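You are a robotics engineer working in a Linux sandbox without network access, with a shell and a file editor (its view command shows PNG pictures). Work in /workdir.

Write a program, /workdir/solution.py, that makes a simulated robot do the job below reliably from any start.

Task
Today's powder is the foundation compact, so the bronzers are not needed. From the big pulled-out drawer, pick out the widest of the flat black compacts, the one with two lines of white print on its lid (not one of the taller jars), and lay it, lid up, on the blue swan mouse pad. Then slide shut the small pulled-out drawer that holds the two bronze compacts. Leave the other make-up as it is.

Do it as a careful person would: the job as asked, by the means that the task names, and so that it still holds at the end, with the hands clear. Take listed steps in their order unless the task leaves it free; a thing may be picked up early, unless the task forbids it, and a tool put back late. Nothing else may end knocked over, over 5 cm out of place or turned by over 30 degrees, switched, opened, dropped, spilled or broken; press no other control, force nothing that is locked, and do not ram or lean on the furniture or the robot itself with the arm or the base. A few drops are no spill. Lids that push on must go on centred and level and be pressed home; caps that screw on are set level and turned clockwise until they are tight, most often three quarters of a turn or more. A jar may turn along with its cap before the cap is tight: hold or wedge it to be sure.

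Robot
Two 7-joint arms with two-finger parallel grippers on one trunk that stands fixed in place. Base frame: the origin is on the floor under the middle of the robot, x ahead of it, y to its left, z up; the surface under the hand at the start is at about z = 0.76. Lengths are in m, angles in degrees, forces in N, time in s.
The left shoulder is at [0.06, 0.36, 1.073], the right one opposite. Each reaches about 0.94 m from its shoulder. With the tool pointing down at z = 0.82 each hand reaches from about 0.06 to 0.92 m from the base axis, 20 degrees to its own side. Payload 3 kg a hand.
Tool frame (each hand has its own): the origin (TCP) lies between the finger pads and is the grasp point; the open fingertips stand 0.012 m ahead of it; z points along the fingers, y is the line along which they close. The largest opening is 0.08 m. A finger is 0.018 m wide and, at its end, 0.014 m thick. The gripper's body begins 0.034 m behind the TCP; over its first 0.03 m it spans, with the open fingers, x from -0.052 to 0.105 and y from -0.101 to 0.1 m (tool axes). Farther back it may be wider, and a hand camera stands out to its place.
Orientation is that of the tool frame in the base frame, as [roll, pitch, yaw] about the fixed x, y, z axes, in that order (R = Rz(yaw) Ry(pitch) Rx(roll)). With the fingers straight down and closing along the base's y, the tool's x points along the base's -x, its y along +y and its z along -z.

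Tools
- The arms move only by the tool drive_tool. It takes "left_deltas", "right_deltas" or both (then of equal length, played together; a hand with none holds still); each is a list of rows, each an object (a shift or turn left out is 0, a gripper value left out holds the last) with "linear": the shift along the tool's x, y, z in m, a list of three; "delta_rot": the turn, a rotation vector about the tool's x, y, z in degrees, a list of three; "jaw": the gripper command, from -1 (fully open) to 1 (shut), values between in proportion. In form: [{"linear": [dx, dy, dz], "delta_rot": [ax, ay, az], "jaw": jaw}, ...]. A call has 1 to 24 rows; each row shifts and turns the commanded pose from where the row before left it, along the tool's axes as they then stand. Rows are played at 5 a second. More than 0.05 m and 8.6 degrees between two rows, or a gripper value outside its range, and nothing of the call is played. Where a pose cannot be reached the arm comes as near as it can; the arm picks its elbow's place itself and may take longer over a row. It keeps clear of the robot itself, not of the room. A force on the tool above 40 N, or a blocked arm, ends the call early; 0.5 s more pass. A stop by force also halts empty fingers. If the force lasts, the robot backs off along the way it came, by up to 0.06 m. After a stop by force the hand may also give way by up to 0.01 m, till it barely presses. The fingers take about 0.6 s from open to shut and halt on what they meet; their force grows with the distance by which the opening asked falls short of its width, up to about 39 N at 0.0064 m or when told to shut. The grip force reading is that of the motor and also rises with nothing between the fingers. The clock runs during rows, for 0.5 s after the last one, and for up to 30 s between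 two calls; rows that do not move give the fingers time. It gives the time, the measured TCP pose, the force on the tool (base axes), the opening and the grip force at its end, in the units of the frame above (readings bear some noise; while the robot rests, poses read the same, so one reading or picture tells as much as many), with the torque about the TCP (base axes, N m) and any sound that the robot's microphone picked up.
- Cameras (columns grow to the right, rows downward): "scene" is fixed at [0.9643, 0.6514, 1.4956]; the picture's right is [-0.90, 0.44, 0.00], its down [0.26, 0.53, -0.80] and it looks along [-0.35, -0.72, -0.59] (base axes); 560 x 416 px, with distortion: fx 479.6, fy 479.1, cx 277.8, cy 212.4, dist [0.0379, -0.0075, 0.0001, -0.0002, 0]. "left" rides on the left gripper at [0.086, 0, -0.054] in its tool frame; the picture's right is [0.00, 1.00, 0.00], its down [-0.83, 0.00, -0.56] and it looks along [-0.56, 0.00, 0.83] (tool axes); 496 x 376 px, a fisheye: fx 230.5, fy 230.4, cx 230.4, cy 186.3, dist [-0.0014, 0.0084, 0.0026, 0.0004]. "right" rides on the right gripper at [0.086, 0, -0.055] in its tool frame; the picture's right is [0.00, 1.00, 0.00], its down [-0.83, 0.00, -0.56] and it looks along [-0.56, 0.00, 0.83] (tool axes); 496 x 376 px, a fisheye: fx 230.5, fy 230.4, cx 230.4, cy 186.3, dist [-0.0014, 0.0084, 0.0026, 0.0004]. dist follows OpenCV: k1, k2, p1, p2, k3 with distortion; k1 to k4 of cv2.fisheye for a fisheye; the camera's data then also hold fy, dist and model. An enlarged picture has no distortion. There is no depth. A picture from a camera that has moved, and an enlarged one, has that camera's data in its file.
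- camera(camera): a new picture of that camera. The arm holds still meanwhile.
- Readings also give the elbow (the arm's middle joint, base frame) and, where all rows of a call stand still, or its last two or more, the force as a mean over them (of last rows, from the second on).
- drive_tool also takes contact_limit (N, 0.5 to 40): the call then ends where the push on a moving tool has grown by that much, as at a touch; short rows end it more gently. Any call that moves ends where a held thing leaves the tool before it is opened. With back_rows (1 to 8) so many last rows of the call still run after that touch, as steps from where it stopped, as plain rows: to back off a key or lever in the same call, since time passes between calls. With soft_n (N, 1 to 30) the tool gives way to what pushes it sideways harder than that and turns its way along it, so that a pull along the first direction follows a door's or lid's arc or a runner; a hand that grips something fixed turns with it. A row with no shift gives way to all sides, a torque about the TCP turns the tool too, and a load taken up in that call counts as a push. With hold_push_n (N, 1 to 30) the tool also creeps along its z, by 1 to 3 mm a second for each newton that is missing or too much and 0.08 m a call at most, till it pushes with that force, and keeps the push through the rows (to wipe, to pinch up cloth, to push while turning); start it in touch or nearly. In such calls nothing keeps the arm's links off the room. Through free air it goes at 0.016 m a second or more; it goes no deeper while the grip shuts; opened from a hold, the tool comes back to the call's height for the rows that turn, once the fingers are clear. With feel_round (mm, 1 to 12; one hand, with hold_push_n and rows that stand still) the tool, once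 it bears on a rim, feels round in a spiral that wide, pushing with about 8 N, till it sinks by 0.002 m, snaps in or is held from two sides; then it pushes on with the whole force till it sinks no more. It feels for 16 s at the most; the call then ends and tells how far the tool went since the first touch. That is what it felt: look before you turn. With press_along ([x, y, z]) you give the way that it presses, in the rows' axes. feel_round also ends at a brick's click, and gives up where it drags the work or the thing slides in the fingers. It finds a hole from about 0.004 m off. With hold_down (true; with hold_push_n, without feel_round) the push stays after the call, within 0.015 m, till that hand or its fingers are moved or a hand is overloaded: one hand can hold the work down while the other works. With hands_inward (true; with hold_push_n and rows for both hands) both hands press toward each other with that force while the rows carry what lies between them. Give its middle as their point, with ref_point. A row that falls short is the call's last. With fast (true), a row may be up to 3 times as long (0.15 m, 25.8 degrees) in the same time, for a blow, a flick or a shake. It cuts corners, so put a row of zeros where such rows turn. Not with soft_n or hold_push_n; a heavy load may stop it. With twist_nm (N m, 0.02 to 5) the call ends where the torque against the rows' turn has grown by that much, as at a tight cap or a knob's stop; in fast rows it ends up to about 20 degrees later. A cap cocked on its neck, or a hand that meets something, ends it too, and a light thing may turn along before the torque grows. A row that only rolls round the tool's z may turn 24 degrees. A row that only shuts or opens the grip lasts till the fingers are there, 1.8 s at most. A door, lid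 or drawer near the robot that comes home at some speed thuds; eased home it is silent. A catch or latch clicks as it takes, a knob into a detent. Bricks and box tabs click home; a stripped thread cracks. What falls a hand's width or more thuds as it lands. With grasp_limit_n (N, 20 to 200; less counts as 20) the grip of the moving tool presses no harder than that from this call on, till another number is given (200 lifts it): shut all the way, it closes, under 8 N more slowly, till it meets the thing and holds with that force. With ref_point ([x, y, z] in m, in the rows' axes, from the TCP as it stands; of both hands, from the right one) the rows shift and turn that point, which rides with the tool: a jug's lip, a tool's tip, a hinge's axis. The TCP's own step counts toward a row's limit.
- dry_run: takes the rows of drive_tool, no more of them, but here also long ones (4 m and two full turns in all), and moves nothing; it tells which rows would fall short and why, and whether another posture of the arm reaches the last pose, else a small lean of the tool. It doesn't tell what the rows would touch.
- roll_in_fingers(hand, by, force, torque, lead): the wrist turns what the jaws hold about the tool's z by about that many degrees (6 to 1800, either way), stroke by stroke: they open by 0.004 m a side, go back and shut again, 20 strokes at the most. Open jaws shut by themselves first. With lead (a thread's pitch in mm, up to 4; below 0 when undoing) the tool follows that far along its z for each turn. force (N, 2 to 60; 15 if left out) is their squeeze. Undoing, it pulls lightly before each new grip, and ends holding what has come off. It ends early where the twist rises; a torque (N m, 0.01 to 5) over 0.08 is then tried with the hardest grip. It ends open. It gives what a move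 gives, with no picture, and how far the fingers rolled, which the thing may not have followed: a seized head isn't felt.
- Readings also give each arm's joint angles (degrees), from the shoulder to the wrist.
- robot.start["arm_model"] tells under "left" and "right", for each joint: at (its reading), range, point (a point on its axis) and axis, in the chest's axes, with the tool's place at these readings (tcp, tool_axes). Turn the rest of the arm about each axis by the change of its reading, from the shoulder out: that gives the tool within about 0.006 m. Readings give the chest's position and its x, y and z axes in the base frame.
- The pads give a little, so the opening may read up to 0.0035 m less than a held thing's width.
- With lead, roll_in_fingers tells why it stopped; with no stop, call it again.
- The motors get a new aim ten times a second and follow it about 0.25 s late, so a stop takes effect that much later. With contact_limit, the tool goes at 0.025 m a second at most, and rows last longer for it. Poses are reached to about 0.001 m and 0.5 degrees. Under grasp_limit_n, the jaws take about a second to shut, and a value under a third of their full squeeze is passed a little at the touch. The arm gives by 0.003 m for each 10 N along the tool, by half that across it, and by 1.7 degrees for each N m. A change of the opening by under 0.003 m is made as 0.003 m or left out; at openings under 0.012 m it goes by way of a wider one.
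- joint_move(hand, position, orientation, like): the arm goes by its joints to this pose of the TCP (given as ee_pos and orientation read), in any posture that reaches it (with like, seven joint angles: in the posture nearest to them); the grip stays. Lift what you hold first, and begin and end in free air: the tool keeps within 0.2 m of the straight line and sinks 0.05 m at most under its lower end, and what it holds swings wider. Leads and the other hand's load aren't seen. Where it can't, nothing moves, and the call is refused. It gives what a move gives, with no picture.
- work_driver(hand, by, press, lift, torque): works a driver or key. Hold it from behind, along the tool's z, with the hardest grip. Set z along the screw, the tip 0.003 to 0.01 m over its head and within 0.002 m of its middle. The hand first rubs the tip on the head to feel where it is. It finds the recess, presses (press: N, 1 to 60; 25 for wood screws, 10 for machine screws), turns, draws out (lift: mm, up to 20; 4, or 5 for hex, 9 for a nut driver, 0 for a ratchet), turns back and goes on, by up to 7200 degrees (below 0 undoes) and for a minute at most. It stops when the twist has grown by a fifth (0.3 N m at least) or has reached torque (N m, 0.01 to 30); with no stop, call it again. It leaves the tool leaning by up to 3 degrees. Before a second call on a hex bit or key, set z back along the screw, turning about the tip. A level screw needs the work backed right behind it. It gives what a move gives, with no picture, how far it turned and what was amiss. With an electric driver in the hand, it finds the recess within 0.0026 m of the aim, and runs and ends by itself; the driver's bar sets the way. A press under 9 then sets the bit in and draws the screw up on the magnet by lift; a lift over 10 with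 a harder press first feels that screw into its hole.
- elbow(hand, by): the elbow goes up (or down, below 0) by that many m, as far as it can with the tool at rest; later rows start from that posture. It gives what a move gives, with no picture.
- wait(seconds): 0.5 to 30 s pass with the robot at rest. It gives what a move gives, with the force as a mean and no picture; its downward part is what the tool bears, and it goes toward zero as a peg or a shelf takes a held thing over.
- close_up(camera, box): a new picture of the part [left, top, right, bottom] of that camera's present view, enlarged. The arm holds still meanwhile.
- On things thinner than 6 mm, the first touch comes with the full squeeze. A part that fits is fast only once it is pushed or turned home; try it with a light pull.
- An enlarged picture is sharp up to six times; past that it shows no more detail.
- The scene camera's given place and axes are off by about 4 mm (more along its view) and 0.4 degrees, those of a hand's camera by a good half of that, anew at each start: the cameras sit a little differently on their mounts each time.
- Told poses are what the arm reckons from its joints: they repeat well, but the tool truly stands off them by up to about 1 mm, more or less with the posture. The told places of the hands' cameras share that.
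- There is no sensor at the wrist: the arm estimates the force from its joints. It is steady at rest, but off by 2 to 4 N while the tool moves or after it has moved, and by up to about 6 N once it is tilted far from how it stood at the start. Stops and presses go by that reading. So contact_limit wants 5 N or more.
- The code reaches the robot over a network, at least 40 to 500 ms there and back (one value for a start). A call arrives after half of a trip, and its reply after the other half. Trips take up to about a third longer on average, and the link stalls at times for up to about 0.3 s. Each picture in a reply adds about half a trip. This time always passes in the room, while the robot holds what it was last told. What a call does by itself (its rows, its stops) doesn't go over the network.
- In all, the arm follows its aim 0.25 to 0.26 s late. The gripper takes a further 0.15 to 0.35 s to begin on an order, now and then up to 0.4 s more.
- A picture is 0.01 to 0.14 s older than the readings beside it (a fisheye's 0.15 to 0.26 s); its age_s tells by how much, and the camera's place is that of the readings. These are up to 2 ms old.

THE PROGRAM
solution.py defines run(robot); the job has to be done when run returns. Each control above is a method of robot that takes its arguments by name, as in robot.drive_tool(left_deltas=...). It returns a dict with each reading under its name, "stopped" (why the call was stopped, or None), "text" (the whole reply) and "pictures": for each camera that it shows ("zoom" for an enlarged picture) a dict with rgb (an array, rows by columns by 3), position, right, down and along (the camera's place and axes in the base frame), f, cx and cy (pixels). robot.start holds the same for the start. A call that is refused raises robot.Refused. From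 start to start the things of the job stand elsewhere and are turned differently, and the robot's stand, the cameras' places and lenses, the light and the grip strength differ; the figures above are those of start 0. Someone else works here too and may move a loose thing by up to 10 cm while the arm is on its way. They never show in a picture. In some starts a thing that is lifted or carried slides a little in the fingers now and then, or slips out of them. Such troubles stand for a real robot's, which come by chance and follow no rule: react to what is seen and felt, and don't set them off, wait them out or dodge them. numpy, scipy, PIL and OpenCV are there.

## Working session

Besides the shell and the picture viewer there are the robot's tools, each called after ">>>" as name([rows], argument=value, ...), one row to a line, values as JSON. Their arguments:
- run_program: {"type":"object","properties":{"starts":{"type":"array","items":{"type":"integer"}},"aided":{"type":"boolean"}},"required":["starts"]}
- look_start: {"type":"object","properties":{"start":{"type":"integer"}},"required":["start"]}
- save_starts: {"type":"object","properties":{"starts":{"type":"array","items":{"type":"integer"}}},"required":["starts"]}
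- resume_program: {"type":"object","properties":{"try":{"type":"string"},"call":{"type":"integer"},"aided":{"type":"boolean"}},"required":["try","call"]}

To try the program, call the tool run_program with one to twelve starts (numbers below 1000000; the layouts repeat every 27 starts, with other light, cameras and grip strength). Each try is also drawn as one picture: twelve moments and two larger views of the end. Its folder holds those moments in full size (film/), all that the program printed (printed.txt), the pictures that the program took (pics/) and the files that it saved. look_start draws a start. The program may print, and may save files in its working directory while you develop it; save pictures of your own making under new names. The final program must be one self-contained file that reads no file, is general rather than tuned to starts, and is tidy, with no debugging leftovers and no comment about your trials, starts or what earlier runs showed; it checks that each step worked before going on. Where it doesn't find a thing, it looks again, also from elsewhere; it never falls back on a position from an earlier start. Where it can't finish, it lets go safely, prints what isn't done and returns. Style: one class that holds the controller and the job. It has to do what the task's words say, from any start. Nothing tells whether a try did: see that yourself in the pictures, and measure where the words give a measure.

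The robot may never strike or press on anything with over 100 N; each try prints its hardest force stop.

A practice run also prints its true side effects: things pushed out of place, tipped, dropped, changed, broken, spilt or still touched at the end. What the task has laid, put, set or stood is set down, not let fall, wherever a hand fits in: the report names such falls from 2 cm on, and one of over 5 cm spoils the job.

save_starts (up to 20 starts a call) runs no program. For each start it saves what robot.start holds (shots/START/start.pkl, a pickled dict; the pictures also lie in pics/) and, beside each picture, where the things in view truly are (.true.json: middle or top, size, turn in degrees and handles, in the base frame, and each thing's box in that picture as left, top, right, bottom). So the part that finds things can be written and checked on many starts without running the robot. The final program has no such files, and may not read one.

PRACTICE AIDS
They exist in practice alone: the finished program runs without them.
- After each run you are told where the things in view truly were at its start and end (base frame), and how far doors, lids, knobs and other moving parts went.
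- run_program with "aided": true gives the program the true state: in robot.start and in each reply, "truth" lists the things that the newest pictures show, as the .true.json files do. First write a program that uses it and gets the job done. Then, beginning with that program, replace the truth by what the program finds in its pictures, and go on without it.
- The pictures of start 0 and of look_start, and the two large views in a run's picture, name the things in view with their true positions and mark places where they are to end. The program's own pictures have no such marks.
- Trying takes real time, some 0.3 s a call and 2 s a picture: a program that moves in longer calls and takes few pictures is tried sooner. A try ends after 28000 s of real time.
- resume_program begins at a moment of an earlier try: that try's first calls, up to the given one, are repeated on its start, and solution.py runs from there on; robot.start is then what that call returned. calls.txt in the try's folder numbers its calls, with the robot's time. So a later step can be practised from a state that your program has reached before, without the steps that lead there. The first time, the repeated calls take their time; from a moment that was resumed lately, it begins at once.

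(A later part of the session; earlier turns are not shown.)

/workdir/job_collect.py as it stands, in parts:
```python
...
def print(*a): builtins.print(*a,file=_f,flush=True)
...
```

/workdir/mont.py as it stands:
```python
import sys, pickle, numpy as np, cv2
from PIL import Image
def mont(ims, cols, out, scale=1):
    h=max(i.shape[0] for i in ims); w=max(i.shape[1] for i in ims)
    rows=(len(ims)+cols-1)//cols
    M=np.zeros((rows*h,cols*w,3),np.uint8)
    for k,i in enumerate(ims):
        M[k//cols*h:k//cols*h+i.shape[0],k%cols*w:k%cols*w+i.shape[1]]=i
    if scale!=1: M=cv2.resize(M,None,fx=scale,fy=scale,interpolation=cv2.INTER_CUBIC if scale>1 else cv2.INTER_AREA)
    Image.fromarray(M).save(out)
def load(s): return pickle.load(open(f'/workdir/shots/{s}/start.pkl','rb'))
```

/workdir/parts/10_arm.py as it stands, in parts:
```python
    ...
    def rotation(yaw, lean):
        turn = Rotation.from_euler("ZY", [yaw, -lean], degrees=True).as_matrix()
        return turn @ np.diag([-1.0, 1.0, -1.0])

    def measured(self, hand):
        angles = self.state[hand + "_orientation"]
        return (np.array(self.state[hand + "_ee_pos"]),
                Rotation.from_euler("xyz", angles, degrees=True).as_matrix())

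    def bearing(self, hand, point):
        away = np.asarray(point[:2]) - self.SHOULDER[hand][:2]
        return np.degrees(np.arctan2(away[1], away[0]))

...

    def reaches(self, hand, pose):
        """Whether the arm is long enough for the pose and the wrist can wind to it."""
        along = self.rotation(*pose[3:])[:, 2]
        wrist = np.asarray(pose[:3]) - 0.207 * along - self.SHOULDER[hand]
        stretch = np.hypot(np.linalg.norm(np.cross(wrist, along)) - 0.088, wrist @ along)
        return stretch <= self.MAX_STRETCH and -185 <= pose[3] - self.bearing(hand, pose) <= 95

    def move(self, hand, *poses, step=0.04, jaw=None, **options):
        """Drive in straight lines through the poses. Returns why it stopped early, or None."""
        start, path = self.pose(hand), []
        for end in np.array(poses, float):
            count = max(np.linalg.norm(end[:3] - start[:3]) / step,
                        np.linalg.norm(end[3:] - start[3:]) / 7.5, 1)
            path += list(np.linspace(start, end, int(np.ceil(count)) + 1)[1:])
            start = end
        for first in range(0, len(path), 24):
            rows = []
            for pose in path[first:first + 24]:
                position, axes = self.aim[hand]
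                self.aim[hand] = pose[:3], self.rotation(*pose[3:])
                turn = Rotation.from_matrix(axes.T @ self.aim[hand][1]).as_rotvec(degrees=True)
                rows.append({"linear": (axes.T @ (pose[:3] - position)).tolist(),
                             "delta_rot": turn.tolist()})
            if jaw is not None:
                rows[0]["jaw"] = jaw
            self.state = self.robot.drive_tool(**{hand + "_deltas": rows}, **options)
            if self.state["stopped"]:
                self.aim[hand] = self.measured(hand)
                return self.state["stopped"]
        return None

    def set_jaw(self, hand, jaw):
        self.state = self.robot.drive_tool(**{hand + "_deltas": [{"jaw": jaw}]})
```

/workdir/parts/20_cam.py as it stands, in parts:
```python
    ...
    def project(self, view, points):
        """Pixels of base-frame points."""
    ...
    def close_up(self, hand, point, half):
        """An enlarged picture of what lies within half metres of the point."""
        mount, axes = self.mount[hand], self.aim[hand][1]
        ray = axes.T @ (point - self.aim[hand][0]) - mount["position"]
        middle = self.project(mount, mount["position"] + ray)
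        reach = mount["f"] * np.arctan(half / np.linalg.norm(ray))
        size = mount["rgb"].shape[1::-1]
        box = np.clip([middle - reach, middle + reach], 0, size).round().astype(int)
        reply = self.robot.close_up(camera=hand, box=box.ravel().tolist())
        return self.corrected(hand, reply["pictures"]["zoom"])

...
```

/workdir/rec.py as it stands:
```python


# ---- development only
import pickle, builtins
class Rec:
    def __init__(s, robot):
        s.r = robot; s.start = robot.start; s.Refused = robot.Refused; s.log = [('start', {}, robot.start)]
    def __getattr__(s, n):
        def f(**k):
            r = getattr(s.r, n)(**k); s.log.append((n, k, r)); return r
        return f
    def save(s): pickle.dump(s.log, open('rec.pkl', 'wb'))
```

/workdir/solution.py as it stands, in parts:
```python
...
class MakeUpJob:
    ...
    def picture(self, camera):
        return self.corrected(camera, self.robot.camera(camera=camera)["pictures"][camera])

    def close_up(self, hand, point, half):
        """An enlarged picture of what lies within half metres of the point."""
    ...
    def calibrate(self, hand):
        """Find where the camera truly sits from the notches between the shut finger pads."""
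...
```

View /workdir/v/a.png

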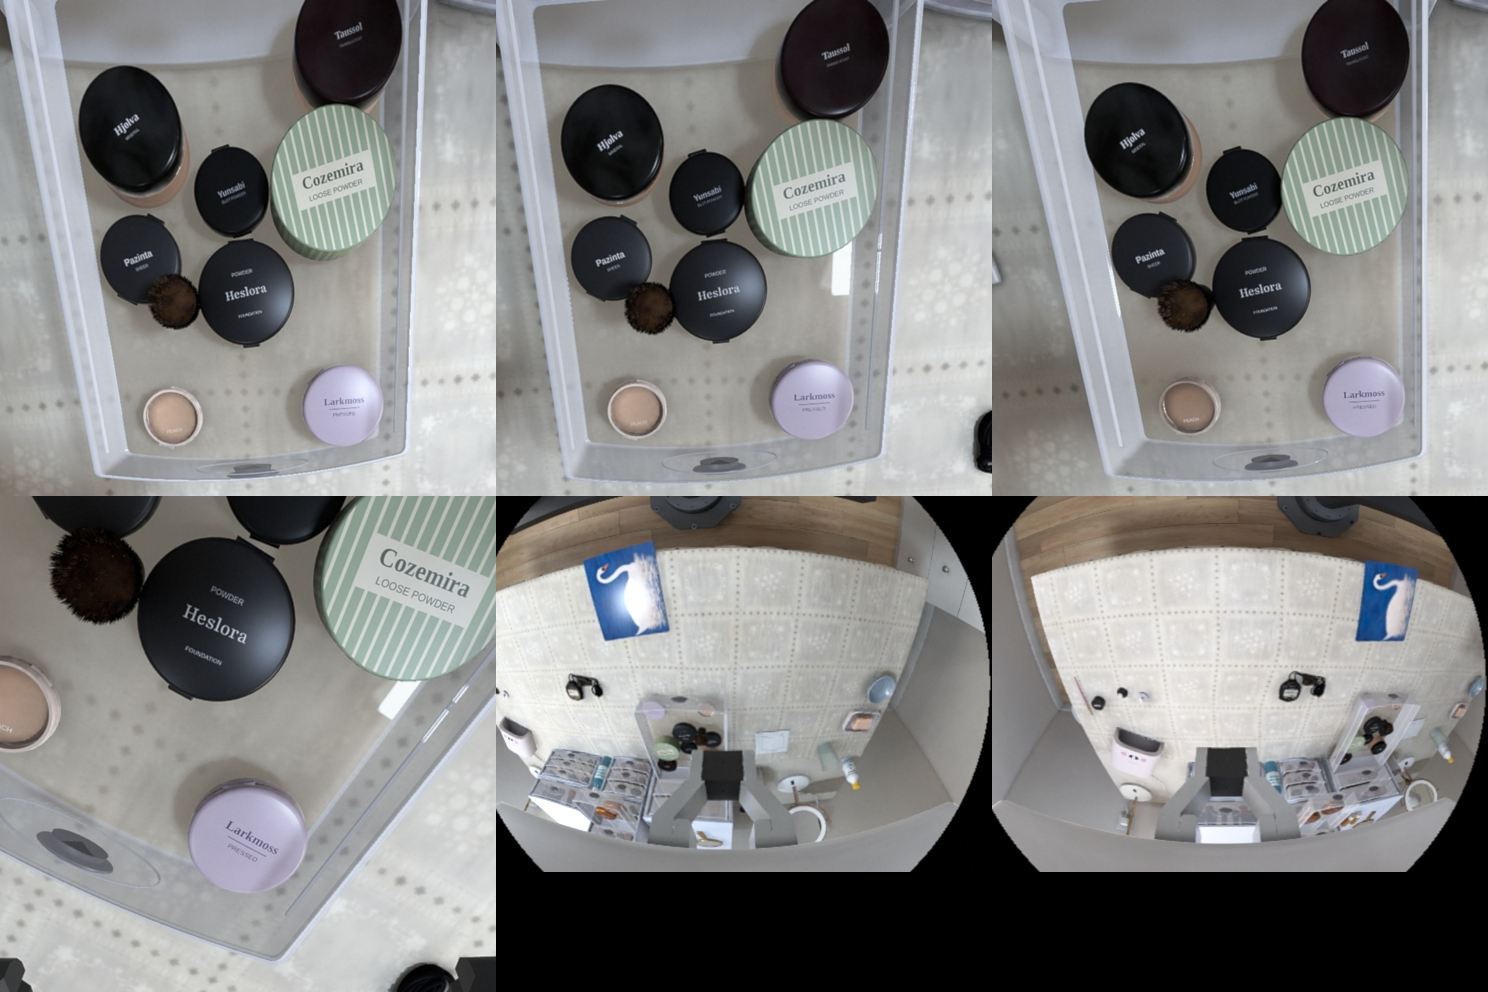

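```bash
cd /workdir && cat > showrec.py <<'E'
import sys,pickle,numpy as np
L=pickle.load(open(f'/workdir/runs/{sys.argv[1]}/rec.pkl','rb'))
a=int(sys.argv[2]) if len(sys.argv)>2 else 0; b=int(sys.argv[3]) if len(sys.argv)>3 else 999
for i,(n,k,r) in enumerate(L):
    if not a<=i<=b: continue
    h='right' if 'right_deltas' in k else 'left'
    if h+'_ee_pos' in r:
        ex=[l for l in r['text'].split('\n') if not any(l.startswith(p) for p in('time','left_','right_','chest')) and 'joints allow' not in l]
        print(i,n[:5],h[0],len(k.get(h+'_deltas',[])),r['time'],r[h+'_ee_pos'],r[h+'_orientation'],r[h+'_opening'],r[h+'_wrist_force'],np.round(r[h+'_joint angles']).astype(int).tolist(),' '.join(ex)[:230])
    else: print(i,n,k if n!='dry_run' else r['text'][:200])
E
python3 showrec.py 012_start13 7
```

```text
7 camera {'camera': 'scene'}
8 drive l 24 9.8 [0.6906, 0.0342, 1.0772] [179.9, -16.3, 3.2] 0.0797 [0.4, 0.1, -0.5] [22, 21, 8, 93, -15, 53, -140] 
9 drive l 1 10.8 [0.7027, 0.0289, 1.0725] [179.8, -17.0, -3.8] 0.0797 [-0.2, -0.1, -1.1] [22, 23, 7, 91, -13, 51, -148] 
10 close_up {'camera': 'left', 'box': [130, 0, 326, 184]}
11 drive l 3 12.3 [0.7773, 0.0724, 1.0722] [179.8, -16.9, -3.7] 0.0797 [0.6, -0.8, -1.3] [18, 33, 7, 76, -11, 56, -156] 
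12 close_up {'camera': 'left', 'box': [160, 33, 356, 229]}
13 drive l 3 13.7 [0.7778, -0.0134, 1.0723] [180.0, -17.0, -3.7] 0.0797 [-0.6, -0.2, -1.7] [25, 44, 7, 58, -14, 63, -150] 
14 close_up {'camera': 'left', 'box': [106, 37, 302, 233]}
15 drive l 19 15.8 [0.7765, -0.0029, 1.0529] [179.9, -10.0, 31.9] 0.0797 [-0.1, 0.2, -1.0] [28, 59, 2, 31, -10, 85, -118] left hand out of reach, approached as far as the arm can: row 6 (row 6: the arm is stretched; short by 0.004 m and 7.0 degrees)
16 drive l 4 17.0 [0.7894, -0.0072, 0.995] [179.6, -10.1, 31.9] 0.0797 [-0.5, -0.9, -1.0] [29, 64, -1, 30, -7, 81, -119] left hand out of reach, approached as far as the arm can: row 2 (row 2: the arm is stretched; short by 0.012 m and 0.0 degrees)
17 close_up {'camera': 'left', 'box': [139, 79, 322, 262]}
18 close_up {'camera': 'left', 'box': [139, 79, 322, 262]}
```

```bash
cd /workdir && python3 - <<'E'
p='parts/10_arm.py'; s=open(p).read()
s=s.replace('''    def reaches(self, hand, pose):
        """Whether the arm is long enough for the pose and the wrist can wind to it."""
        along = self.rotation(*pose[3:])[:, 2]
        wrist = np.asarray(pose[:3]) - 0.207 * along - self.SHOULDER[hand]
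        stretch = np.hypot(np.linalg.norm(np.cross(wrist, along)) - 0.088, wrist @ along)
        return stretch <= self.MAX_STRETCH and -185 <= pose[3] - self.bearing(hand, pose) <= 95
''','''    def spare_reach(self, hand, pose):
        """How much farther the arm could stretch at this pose."""
        along = self.rotation(*pose[3:])[:, 2]
        wrist = np.asarray(pose[:3]) - 0.207 * along - self.SHOULDER[hand]
        return self.MAX_STRETCH - np.hypot(np.linalg.norm(np.cross(wrist, along)) - 0.088, wrist @ along)

    def within_reach(self, hand, pose):
        """The pose, drawn level toward the shoulder as far as the arm's length demands."""
        pose = np.array(pose, float)
        for _ in range(20):
            short = -self.spare_reach(hand, pose)
            if short < 1e-4:
                break
            back = self.SHOULDER[hand][:2] - pose[:2]
            pose[:2] += short * back / np.linalg.norm(back)
        return pose
''')
s=s.replace('''            path += list(np.linspace(start, end, int(np.ceil(count)) + 1)[1:])
''','''            line = np.linspace(start, end, int(np.ceil(count)) + 1)[1:]
            path += [self.within_reach(hand, pose) for pose in line]
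''')
s=s.replace('''            if self.state["stopped"]:
                self.aim[hand] = self.measured(hand)
                return self.state["stopped"]
''','''            if self.state["stopped"] or "out of reach" in self.state["text"]:
                self.aim[hand] = self.measured(hand)
                return self.state["stopped"] or "out of reach"
''')
open(p,'w').write(s)
E
cat > job.py <<'E'
def run(robot):
    r=Rec(robot); j=MakeUpJob(r); T={t['name']:t for t in robot.start['truth']}
    C=np.array(T['large black compact']['centre']); out={'T':T}
    j.move('right',[0.40,-0.50,1.2,0,0],jaw=1); j.calibrate('right'); j.set_jaw('right',-1); out['SR']=j.picture('right')
    j.move('left',[0.40,0.15,1.2,0,0],jaw=1); j.calibrate('left'); j.set_jaw('left',-1); out['S']=j.picture('left'); out['scene']=j.picture('scene')
    out["shift"]=j.lens_shift
    yaw=j.bearing('left',C)-160; R=j.rotation(yaw,-17); out['tri']=[]
    for a in (180,60,-60):
        cam=np.array([C[0]+0.05*np.cos(np.radians(a)),C[1]+0.05*np.sin(np.radians(a)),1.15])
        j.move('left',[*(cam-R@j.mount['left']['position']),yaw,-17],jaw=-1)
        out['tri'].append(j.close_up('left',C,0.18))
    lean=11 if C[0]>0.8 else 0
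    j.move('left',[C[0]-0.04,C[1],1.07,-48,lean],[C[0],C[1],0.787+0.075,-48,lean])
    out['hover']=j.close_up('left',C+[0,0,0.014],0.06)
    j.state=robot.wait(seconds=0.5); out['hs']={k:v for k,v in j.state.items() if k!='pictures'}; out['aim']=dict(j.aim)
    j.move('left',[C[0]-0.04,C[1]+0.05,1.07,-48,lean],[0.4,0.45,1.15,0,0])
    K=np.array(T['upper narrow unit middle drawer']['handles'][0]); out['knob']=[]
    for dy in (-0.05,0.05):
        j.move('right',[K[0]-0.13,K[1]+dy,1.17,0,18],jaw=-1); out['knob'].append(j.close_up('right',K+[0.07,0,0],0.14))
    pickle.dump(out,open('out.pkl','wb')); r.save()
E
cat parts/*.py rec.py job.py > solution.py && python3 -c "import solution"
```

```text
(no output)
```

>>> run_program(starts=[13,5,19,22], aided=true)

```text
start 13: the program ran to its end; ended at 36 s after 25 calls; force stops 0; side effects: none; picture: runs/013_start13/film.png
truly, at the start (base frame, m): large black compact middle [0.818, 0.025, 0.778], turned -88.0 degrees; swan mouse pad top [0.408, -0.077, 0.764], turned -176.0 degrees; upper narrow unit middle drawer middle [0.952, -0.206, 1.008], slid to 0.15 (shut 0.0, open 0.176)
truly, at the end (base frame, m): large black compact middle [0.818, 0.025, 0.778], turned -88.0 degrees; swan mouse pad top [0.408, -0.077, 0.764], turned -176.0 degrees; upper narrow unit middle drawer middle [0.952, -0.206, 1.008], slid to 0.15 (shut 0.0, open 0.176); sunny bronzer compact lid middle [0.928, -0.177, 1.011], turned to -0.0 degrees (shut 0.0, open 115.0); sunny bronzer compact middle [0.928, -0.177, 1.001], turned -78.0 degrees; amber bronzer compact lid middle [0.988, -0.235, 1.011], turned to -0.0 degrees (shut 0.0, open 115.0); amber bronzer compact middle [0.988, -0.235, 1.001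], turned -78.0 degrees; lipstick middle [1.05, -0.158, 1.058], turned -95.0 degrees; lipstick middle [1.054, -0.191, 1.058], turned -101.0 degrees; lipstick middle [1.047, -0.247, 1.058], turned -75.0 degrees; perfume roller cap middle [1.037, -0.057, 1.009], turned 87.0 degrees; lipstick cap middle [1.067, -0.159, 1.058], turned -95.0 degrees; perfume roller cap middle [1.031, -0.032, 1.009], turned 96.0 degrees; lipstick cap middle [1.071, -0.195, 1.058], turned -101.0 degrees; lipstick cap middle [1.063, -0.243, 1.058], turned -75.0 degrees; lilac compact lid middle [0.724, -0.051, 0.788], turned to -0.0 degrees (shut 0.0, open 115.0)
truly, parts that move: upper narrow unit middle drawer slides from 0 (shut) to 176 (open) mm: 150 at the start, 150 to 150 on the way, 150 at the end; little peach compact lid turns from 0 (shut) to 115 (open) degrees: -0 at the start, -0 to -0 on the way, -0 at the end; lilac compact lid turns from 0 (shut) to 115 (open) degrees: -0 at the start, -0 to -0 on the way, -0 at the end; large black compact lid turns from 0 (shut) to 115 (open) degrees: -0 at the start, -0 to -0 on the way, -0 at the end; sunny bronzer compact lid turns from 0 (shut) to 115 (open) degrees: -0 at the start, -0 to -0 on the way, -0 at the end; large unit bottom drawer slides from 0 (shut) to 306 (open) mm: 301 at the start, 301 to 301 on the way, 301 at the end; grey compact lid turns from 0 (shut) to 115 (open) degrees: -0 at the start, -0 to -0 on the way, -0 at the end; small black compact lid turns from 0 (shut) to 115 (open) degrees: -0 at the start, -0 to -0 on the way, -0 at the end

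start 5: the program ran to its end; ended at 30 s after 25 calls; force stops 0; side effects: none; picture: runs/013_start5/film.png
truly, at the start (base frame, m): large black compact middle [0.718, 0.075, 0.778], turned -88.0 degrees; swan mouse pad top [0.311, -0.157, 0.764], turned 106.0 degrees; upper narrow unit middle drawer middle [0.852, -0.156, 1.008], slid to 0.15 (shut 0.0, open 0.176); sunny bronzer compact lid middle [0.828, -0.127, 1.011], turned to -0.0 degrees (shut 0.0, open 115.0)
truly, at the end (base frame, m): large black compact middle [0.718, 0.075, 0.778], turned -88.0 degrees; swan mouse pad top [0.311, -0.157, 0.764], turned 106.0 degrees; upper narrow unit middle drawer middle [0.852, -0.156, 1.008], slid to 0.15 (shut 0.0, open 0.176); sunny bronzer compact lid middle [0.828, -0.127, 1.011], turned to -0.0 degrees (shut 0.0, open 115.0); sunny bronzer compact middle [0.828, -0.127, 1.001], turned -78.0 degrees; amber bronzer compact lid middle [0.888, -0.186, 1.011], turned to -0.0 degrees (shut 0.0, open 115.0); amber bronzer compact middle [0.888, -0.186, 1.001], turned -78.0 degrees; lipstick middle [0.95, -0.108, 1.058], turned -95.0 degrees; lipstick middle [0.954, -0.141, 1.058], turned -101.0 degrees; lipstick middle [0.947, -0.197, 1.058], turned -75.0 degrees; perfume roller cap middle [0.937, -0.007, 1.009], turned 87.0 degrees; lipstick cap middle [0.967, -0.109, 1.058], turned -95.0 degrees; perfume roller cap middle [0.931, 0.018, 1.009], turned 96.0 degrees; lipstick cap middle [0.971, -0.145, 1.058], turned -101.0 degrees; lipstick cap middle [0.963, -0.193, 1.058], turned -75.0 degrees; lilac compact lid middle [0.624, -0.001, 0.788], turned to -0.0 degrees (shut 0.0, open 115.0)
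truly, parts that move: upper narrow unit middle drawer slides from 0 (shut) to 176 (open) mm: 150 at the start, 150 to 150 on the way, 150 at the end; sunny bronzer compact lid turns from 0 (shut) to 115 (open) degrees: -0 at the start, -0 to -0 on the way, -0 at the end; lilac compact lid turns from 0 (shut) to 115 (open) degrees: -0 at the start, -0 to -0 on the way, -0 at the end; little peach compact lid turns from 0 (shut) to 115 (open) degrees: -0 at the start, -0 to -0 on the way, -0 at the end; large black compact lid turns from 0 (shut) to 115 (open) degrees: -0 at the start, -0 to -0 on the way, -0 at the end; large unit bottom drawer slides from 0 (shut) to 306 (open) mm: 301 at the start, 301 to 301 on the way, 301 at the end; grey compact lid turns from 0 (shut) to 115 (open) degrees: -0 at the start, -0 to -0 on the way, -0 at the end; small black compact lid turns from 0 (shut) to 115 (open) degrees: -0 at the start, -0 to -0 on the way, -0 at the end

start 19: the program ran to its end; ended at 38 s after 25 calls; force stops 0; side effects: none; picture: runs/013_start19/film.png
truly, at the start (base frame, m): large black compact middle [0.818, 0.025, 0.778], turned -88.0 degrees; swan mouse pad top [0.555, 0.005, 0.764], turned -79.0 degrees; upper narrow unit middle drawer middle [0.952, -0.206, 1.008], slid to 0.15 (shut 0.0, open 0.176); little peach compact lid middle [0.724, 0.097, 0.783], turned to -0.0 degrees (shut 0.0, open 115.0); sunny bronzer compact lid middle [0.928, -0.177, 1.011], turned to -0.0 degrees (shut 0.0, open 115.0); little peach compact middle [0.725, 0.097, 0.776], turned -110.0 degrees; stopwatch middle [0.672, -0.317, 0.769], turned -94.0 degrees; stopwatch lanyard middle [0.624, -0.31, 0.762]; sunny bronzer compact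 middle [0.928, -0.177, 1.001], turned -78.0 degrees; whistle middle [0.639, -0.266, 0.769], turned -100.0 degrees; kabuki brush middle [0.813, 0.077, 0.801], turned -90.0 degrees; stopwatch lanyard middle [0.637, -0.243, 0.762]; stopwatch lanyard middle [0.633, -0.239, 0.763]; swan mouse pad middle [0.555, 0.005, 0.762], turned -79.0 degrees; knotted lanyard hank middle [0.668, -0.232, 0.767], turned -98.0 degrees
truly, at the end (base frame, m): large black compact middle [0.818, 0.025, 0.778], turned -88.0 degrees; swan mouse pad top [0.555, 0.005, 0.764], turned -79.0 degrees; upper narrow unit middle drawer middle [0.952, -0.206, 1.008], slid to 0.15 (shut 0.0, open 0.176); sunny bronzer compact lid middle [0.928, -0.177, 1.011], turned to -0.0 degrees (shut 0.0, open 115.0); sunny bronzer compact middle [0.928, -0.177, 1.001], turned -78.0 degrees; amber bronzer compact lid middle [0.988, -0.236, 1.011], turned to -0.0 degrees (shut 0.0, open 115.0); amber bronzer compact middle [0.988, -0.236, 1.001], turned -78.0 degrees; lipstick middle [1.05, -0.158, 1.058], turned -95.0 degrees; lipstick middle [1.054, -0.191, 1.058], turned -101.0 degrees; lipstick middle [1.047, -0.247, 1.058], turned -75.0 degrees; perfume roller cap middle [1.037, -0.057, 1.009], turned 87.0 degrees; lipstick cap middle [1.067, -0.159, 1.058], turned -95.0 degrees; perfume roller cap middle [1.031, -0.032, 1.009], turned 96.0 degrees; lipstick cap middle [1.071, -0.195, 1.058], turned -101.0 degrees; lipstick cap middle [1.063, -0.243, 1.058], turned -75.0 degrees; lilac compact lid middle [0.724, -0.051, 0.788], turned to -0.0 degrees (shut 0.0, open 115.0)
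truly, parts that move: upper narrow unit middle drawer slides from 0 (shut) to 176 (open) mm: 150 at the start, 150 to 150 on the way, 150 at the end; little peach compact lid turns from 0 (shut) to 115 (open) degrees: -0 at the start, -0 to -0 on the way, -0 at the end; sunny bronzer compact lid turns from 0 (shut) to 115 (open) degrees: -0 at the start, -0 to -0 on the way, -0 at the end; lilac compact lid turns from 0 (shut) to 115 (open) degrees: -0 at the start, -0 to -0 on the way, -0 at the end; large black compact lid turns from 0 (shut) to 115 (open) degrees: -0 at the start, -0 to -0 on the way, -0 at the end; large unit bottom drawer slides from 0 (shut) to 306 (open) mm: 301 at the start, 301 to 301 on the way, 301 at the end; grey compact lid turns from 0 (shut) to 115 (open) degrees: -0 at the start, -0 to -0 on the way, -0 at the end; small black compact lid turns from 0 (shut) to 115 (open) degrees: -0 at the start, -0 to -0 on the way, -0 at the end

start 22: the program ran to its end; ended at 44 s after 23 calls; force stops 0; side effects: none; picture: runs/013_start22/film.png
truly, at the start (base frame, m): large black compact middle [0.718, 0.225, 0.778], turned -88.0 degrees; swan mouse pad top [0.396, 0.163, 0.764], turned -130.0 degrees; upper narrow unit middle drawer middle [0.852, -0.006, 1.008], slid to 0.15 (shut 0.0, open 0.176); sunny bronzer compact lid middle [0.828, 0.023, 1.011], turned to -0.0 degrees (shut 0.0, open 115.0); amber bronzer compact lid middle [0.888, -0.036, 1.011], turned to -0.0 degrees (shut 0.0, open 115.0); sunny bronzer compact middle [0.828, 0.023, 1.001], turned -78.0 degrees; amber bronzer compact middle [0.888, -0.036, 1.001], turned -78.0 degrees; lipstick middle [0.947, -0.047, 1.058], turned -75.0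 degrees; nail polish cap middle [0.931, -0.232, 0.961], turned -73.0 degrees; nail polish cap middle [0.937, -0.193, 0.961], turned -67.0 degrees; lipstick cap middle [0.963, -0.043, 1.058], turned -75.0 degrees; nail polish cap middle [0.94, -0.293, 0.961], turned -101.0 degrees; nail polish bottle middle [0.931, -0.232, 0.944], turned -73.0 degrees; lipstick middle [0.954, 0.009, 1.058], turned -101.0 degrees; nail polish bottle middle [0.937, -0.193, 0.944], turned -67.0 degrees; nail polish cap middle [0.931, -0.341, 0.961], turned -65.0 degrees
truly, at the end (base frame, m): large black compact middle [0.718, 0.225, 0.778], turned -88.0 degrees; swan mouse pad top [0.396, 0.163, 0.764], turned -130.0 degrees; upper narrow unit middle drawer middle [0.852, -0.006, 1.008], slid to 0.15 (shut 0.0, open 0.176); sunny bronzer compact lid middle [0.828, 0.023, 1.011], turned to -0.0 degrees (shut 0.0, open 115.0); sunny bronzer compact middle [0.828, 0.023, 1.001], turned -78.0 degrees; amber bronzer compact lid middle [0.888, -0.036, 1.011], turned to -0.0 degrees (shut 0.0, open 115.0); amber bronzer compact middle [0.888, -0.036, 1.001], turned -78.0 degrees; lipstick middle [0.95, 0.042, 1.058], turned -95.0 degrees; lipstick middle [0.954, 0.009, 1.058], turned -101.0 degrees; lipstick middle [0.947, -0.047, 1.058], turned -75.0 degrees; perfume roller cap middle [0.937, 0.143, 1.009], turned 87.0 degrees; lipstick cap middle [0.967, 0.041, 1.058], turned -95.0 degrees; perfume roller cap middle [0.931, 0.168, 1.009], turned 96.0 degrees; lipstick cap middle [0.971, 0.005, 1.058], turned -101.0 degrees; lipstick cap middle [0.963, -0.043, 1.058], turned -75.0 degrees; lilac compact lid middle [0.624, 0.149, 0.788], turned to -0.0 degrees (shut 0.0, open 115.0)
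truly, parts that move: upper narrow unit middle drawer slides from 0 (shut) to 176 (open) mm: 150 at the start, 150 to 150 on the way, 150 at the end; sunny bronzer compact lid turns from 0 (shut) to 115 (open) degrees: -0 at the start, -0 to -0 on the way, -0 at the end; amber bronzer compact lid turns from 0 (shut) to 115 (open) degrees: -0 at the start, -0 to -0 on the way, -0 at the end; little peach compact lid turns from 0 (shut) to 115 (open) degrees: -0 at the start, -0 to -0 on the way, -0 at the end; lilac compact lid turns from 0 (shut) to 115 (open) degrees: -0 at the start, -0 to -0 on the way, -0 at the end; large black compact lid turns from 0 (shut) to 115 (open) degrees: -0 at the start, -0 to -0 on the way, -0 at the end; grey compact lid turns from 0 (shut) to 115 (open) degrees: -0 at the start, -0 to -0 on the way, -0 at the end; large unit bottom drawer slides from 0 (shut) to 306 (open) mm: 301 at the start, 301 to 301 on the way, 301 at the end
```

```bash
cd /workdir && cat > parts/25_plan.py <<'E'

    def plan_view(self, view, middle, height, half, cell):
        """The picture as a map of the level plane at that height: rows along x, columns along y."""
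        steps = np.arange(-round(half / cell), round(half / cell) + 1) * cell
        x, y = np.meshgrid(middle[0] + steps, middle[1] + steps, indexing="ij")
        pixels = self.project(view, np.dstack([x, y, np.full_like(x, height)])).astype(np.float32)
        return cv2.remap(view["rgb"].astype(np.float32), pixels, None, cv2.INTER_LINEAR,
                         borderValue=(np.nan,) * 3)
E
cat > dev.py <<'E'
import sys,glob,pickle,time,numpy as np,cv2
sys.path.insert(0,'/workdir')
from mont import mont,load
np.set_printoptions(precision=4,suppress=True,linewidth=170)
src=''.join(open(f).read() for f in sorted(glob.glob('/workdir/parts/*.py')))
exec(compile(src,'parts','exec'))
class Fake:
    def __init__(s,start): s.start=start
def job(run=None):
    return MakeUpJob(Fake(pickle.load(open(f'/workdir/runs/{run}/rec.pkl','rb'))[0][2] if run else load(0)))
def out(run): return pickle.load(open(f'/workdir/runs/{run}/out.pkl','rb'))
def u8(a): return np.clip(np.nan_to_num(a),0,255).astype(np.uint8)
E
cat > /tmp/a.py <<'E'
import sys; sys.path.insert(0,'/workdir')
from dev import *
j=job(); ims=[]
for run in ('013_start13','013_start5','013_start22'):
    o=out(run); C=np.array(o['T']['large black compact']['centre']); t=time.time()
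    zs=np.arange(0.752,0.872,0.002); S=[]
    G=lambda a,s:cv2.GaussianBlur(a,(0,0),s)
    for z in zs:
        M=[np.log(j.plan_view(v,C,z,0.18,0.001).mean(2)+25) for v in o['tri']]
        D=[G(m,0.7)-G(m,1.8) for m in M]
        mean=sum(D)/3
        sig=G(mean*mean,2.2); res=G(sum((d-mean)**2 for d in D)/3,2.2)
        S.append(np.nan_to_num(sig/(sig+res+0.003**2)))
    S=np.array(S); print(time.time()-t)
    best=S.max(0); Z=zs[S.argmax(0)]
    col=cv2.applyColorMap(u8((Z-0.752)/0.12*255),cv2.COLORMAP_TURBO)[...,::-1]
    ims+=[u8(j.plan_view(o['tri'][0],C,0.79,0.18,0.001)),col*(best>0.7)[...,None],col*(best>0.85)[...,None]]
mont([np.ascontiguousarray(i).astype(np.uint8) for i in ims],3,'v/a.png',1.3)
E
python3 /tmp/a.py
```

```text
2.5308146476745605
1.7622981071472168
1.659653663635254
```

View /workdir/v/a.png

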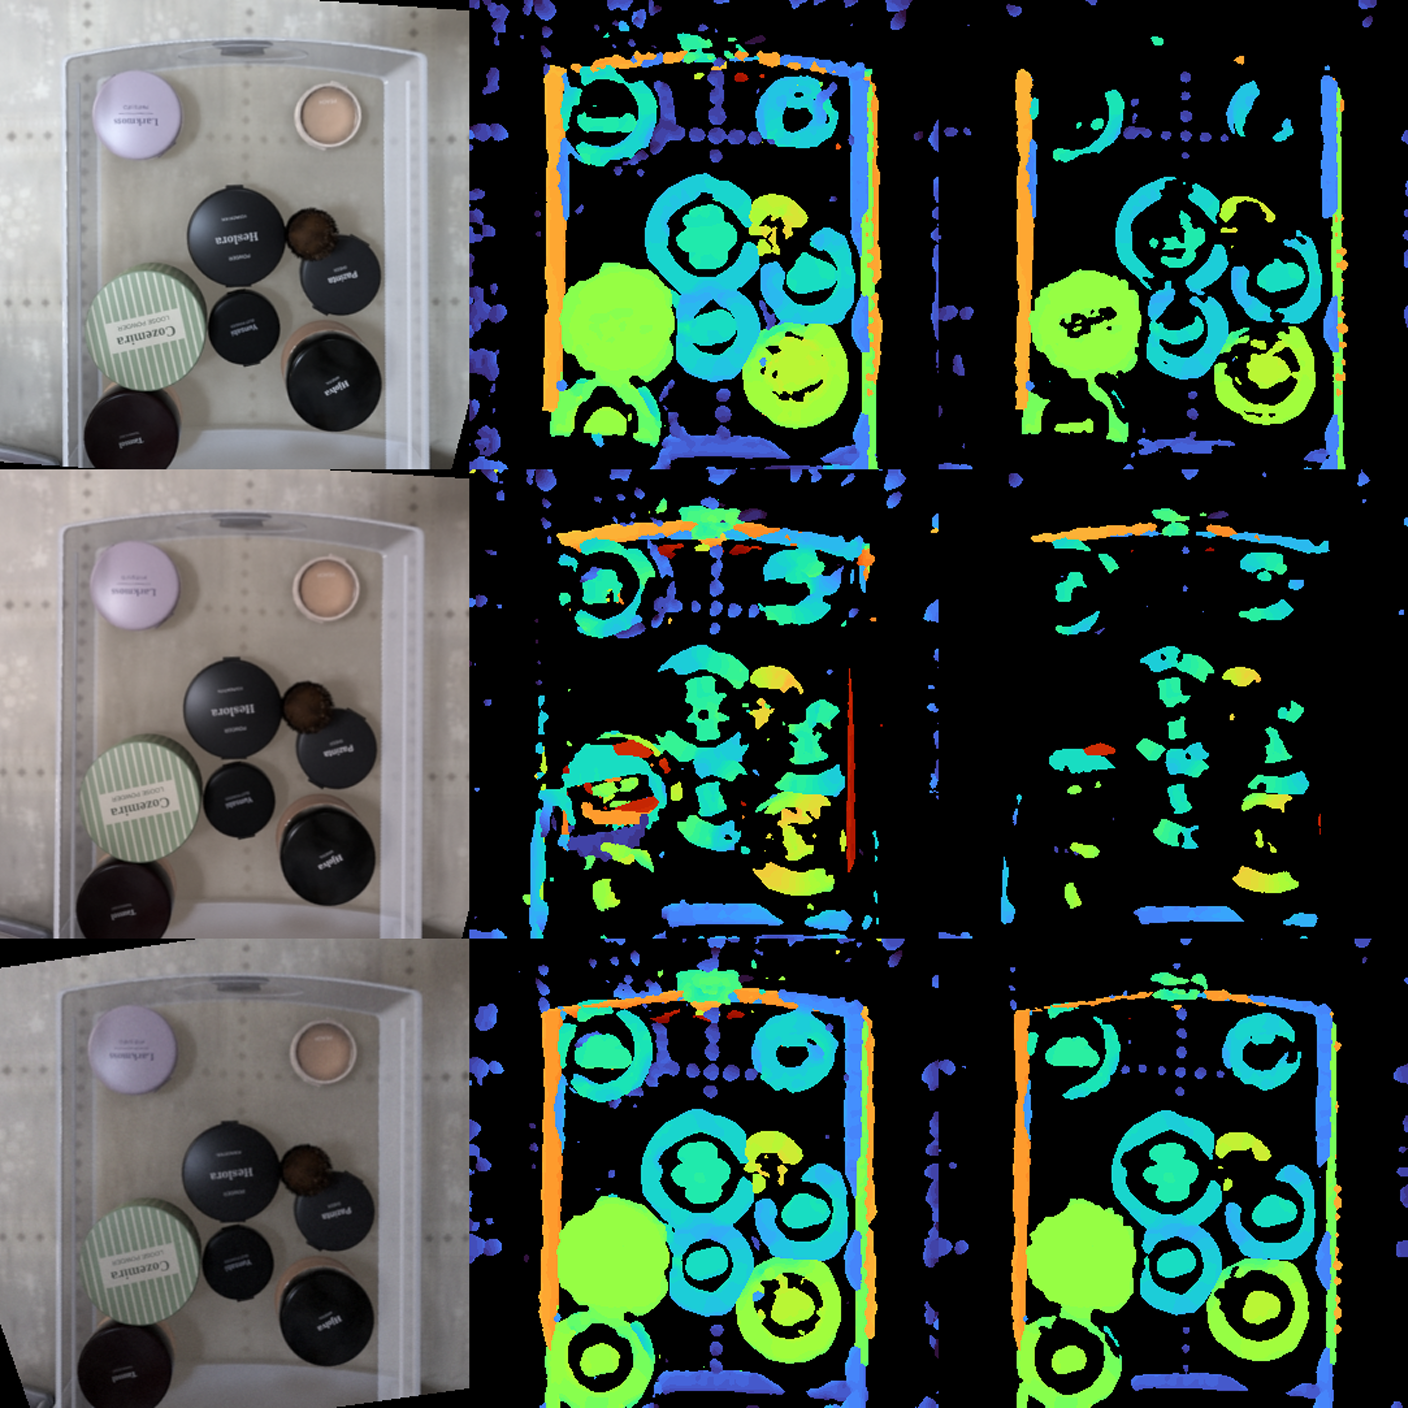

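```bash
cd /workdir && cat > /tmp/a.py <<'E'
import sys; sys.path.insert(0,'/workdir')
from dev import *
j=job()
G=lambda a,s:cv2.GaussianBlur(a,(0,0),s)
def shift(a,b,m):
    r=cv2.matchTemplate(a,b[m:-m,m:-m],cv2.TM_CCOEFF_NORMED); y,x=np.unravel_index(r.argmax(),r.shape); return (y-m,x-m),r.max()
for run in ('013_start13','013_start5','013_start19','013_start22'):
    o=out(run); C=np.array(o['T']['large black compact']['centre'])
    D=[]
    for v in o['tri']+[o['hover']]:
        m=j.plan_view(v,C,0.792,0.03,0.00025).mean(2); m=np.nan_to_num(m); D.append(G(m,2)-G(m,8))
    print(run,[(np.array(shift(D[0],d,24)[0])*0.25,round(shift(D[0],d,24)[1],2)) for d in D[1:]],[v['age_s'] for v in o['tri']],o['shift']['left']*1e3)
E
python3 /tmp/a.py; python3 showrec.py 013_start5 9 20
```

```text
013_start13 [(array([-0.25,  0.5 ]), np.float32(0.97)), (array([0.75, 0.  ]), np.float32(0.98)), (array([2.5, 1. ]), np.float32(0.89))] [0.166, 0.18, 0.177] [3.1748 1.4192 0.2288]
013_start5 [(array([ 1. , -1.5]), np.float32(0.96)), (array([ 1.25, -3.5 ]), np.float32(0.97)), (array([ 5.25, -1.75]), np.float32(0.88))] [0.247, 0.239, 0.245] [ 3.1805 -3.4704 -3.2238]
013_start19 [(array([0.75, 0.  ]), np.float32(0.96)), (array([0.75, 0.75]), np.float32(0.98)), (array([1.5 , 2.25]), np.float32(0.89))] [0.253, 0.227, 0.253] [ 3.7993 -2.9129 -2.9158]
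013_start22 [(array([0.5 , 0.75]), np.float32(0.96)), (array([ 0.5 , -0.25]), np.float32(0.96)), (array([ 0.25, -2.  ]), np.float32(0.86))] [0.202, 0.188, 0.203] [4.914  1.3117 0.1829]
9 camera {'camera': 'scene'}
10 drive l 24 11.5 [0.595, 0.0818, 1.078] [179.9, -16.4, 3.6] 0.0798 [0.2, 0.7, 0.1] [29, 3, 0, 118, -12, 46, -140] 
11 drive l 1 12.3 [0.6026, 0.0796, 1.073] [179.8, -17.2, -3.6] 0.0798 [-0.6, 0.5, 1.2] [28, 4, 0, 119, -10, 43, -148] 
12 close_up {'camera': 'left', 'box': [125, 0, 331, 189]}
13 drive l 3 13.5 [0.6779, 0.1228, 1.0729] [179.8, -17.0, -3.5] 0.0798 [0.3, -1.2, 1.5] [23, 12, -2, 108, -7, 44, -157] 
14 close_up {'camera': 'left', 'box': [155, 28, 361, 234]}
15 drive l 3 14.8 [0.6781, 0.0365, 1.0731] [-180.0, -17.0, -3.3] 0.0798 [-0.7, 0.3, 1.3] [31, 18, -2, 98, -9, 48, -149] 
16 close_up {'camera': 'left', 'box': [101, 31, 307, 237]}
17 drive l 24 20.2 [0.7118, 0.0748, 0.8973] [179.9, -0.1, 131.7] 0.0798 [-1.2, -0.7, 0.9] [37, 41, -16, 86, 13, 55, -32] 
18 drive l 1 21.1 [0.7187, 0.0754, 0.8625] [179.9, -0.1, 131.8] 0.0798 [0.4, 1.2, 0.9] [36, 45, -15, 85, 14, 52, -32] 
19 close_up {'camera': 'left', 'box': [143, 100, 317, 273]}
20 drive l 17 26.4 [0.4001, 0.4503, 1.1513] [179.8, -0.1, 180.0] 0.0798 [-0.9, -0.7, 0.0] [18, -43, -26, 141, -18, 79, 2] 
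```

```bash
cd /workdir && python3 - <<'E'
p='parts/20_cam.py'; s=open(p).read()
s=s.replace('''        mount, axes = self.mount[hand], self.aim[hand][1]
''','''        self.rest()
        mount, axes = self.mount[hand], self.aim[hand][1]
''')
open(p,'w').write(s)
p='parts/10_arm.py'; s=open(p).read()
s+='''
    def rest(self, seconds=1.0):
        self.state = self.robot.wait(seconds=seconds)
'''
open(p,'w').write(s)
E
cat > parts/30_stereo.py <<'E'

    # ------------------------------------------------------ heights and lids

    @staticmethod
    def blur(image, sigma):
        return cv2.GaussianBlur(image, (0, 0), sigma)

    def shade(self, view, middle, height, half, cell):
        """A plan view in log brightness, so that an edge counts the same in light and shadow."""
        return np.log(self.plan_view(view, middle, height, half, cell).mean(2) + 25)

    def point_cloud(self, views):
        """Points on the edges and print that the views agree on, by sweeping a level plane upward."""
        eye = np.mean([view["position"] for view in views], 0)
        heights = self.TABLE + np.arange(-0.008, 0.125, 0.002)
        cells = 0.001 * (eye[2] - heights) / (eye[2] - self.TABLE - 0.04)
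        scores, crests = [], []
        for height, cell in zip(heights, cells):
            shades = [self.shade(view, eye, height, 190 * cell, cell) for view in views]
            fine = np.array([self.blur(shade, 0.7) - self.blur(shade, 1.8) for shade in shades])
            shared = self.blur(fine.mean(0) ** 2, 2.2)
            scores.append(np.nan_to_num(shared / (shared + self.blur(fine.var(0), 2.2) + 1e-5)))
            slope = np.nan_to_num(np.hypot(*np.gradient(self.blur(np.mean(shades, 0), 0.7))))
            crests.append(slope > 0.6 * ndimage.maximum_filter(slope, 9))
        scores = np.array(scores)
        best = scores.argmax(0)
        rows, columns = np.indices(best.shape)
        good = (scores.max(0) > 0.7) & np.array(crests)[best, rows, columns]
        good &= (best > 0) & (best < len(heights) - 1)
        best, rows, columns = best[good], rows[good], columns[good]
        below, at, above = (scores[best + k, rows, columns] for k in (-1, 0, 1))
        between = 0.5 * (below - above) / np.minimum(below - 2 * at + above, -1e-6)
        return np.column_stack([eye[0] + (rows - 190) * cells[best], eye[1] + (columns - 190) * cells[best],
                                heights[best] + 0.002 * between])
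E
cat > /tmp/a.py <<'E'
import sys; sys.path.insert(0,'/workdir')
from dev import *
j=job(); ims=[]
for run in ('013_start13','013_start19','013_start22'):
    o=out(run); C=np.array(o['T']['large black compact']['centre']); t=time.time()
    P=j.point_cloud(o['tri']); print(time.time()-t,len(P))
    P=P[np.argsort(P[:,2])]
    im=u8(j.plan_view(o['tri'][0],C,0.79,0.18,0.00075))//3
    ij=np.round((P[:,:2]-C[:2]+0.18)/0.00075).astype(int); k=((ij>=0)&(ij<480)).all(1)
    col=cv2.applyColorMap(u8((P[k,2:]-0.752)/0.12*255),cv2.COLORMAP_TURBO)[:,0,::-1]
    im[ij[k,0],ij[k,1]]=col; ims.append(im)
    d=np.linalg.norm(P[:,:2]-C[:2],axis=1); print(np.median(P[d<0.02,2]),np.median(P[(d>0.034)&(d<0.041),2]))
mont(ims,3,'v/a.png',1.1)
E
python3 /tmp/a.py
```

```text
3.6585752964019775 13730
0.7935036200998584 0.7872529191949871
2.5242884159088135 13374
0.7938110892338446 0.7850978668211028
2.607287645339966 13677
0.7943833178197965 0.7875783953927458
```

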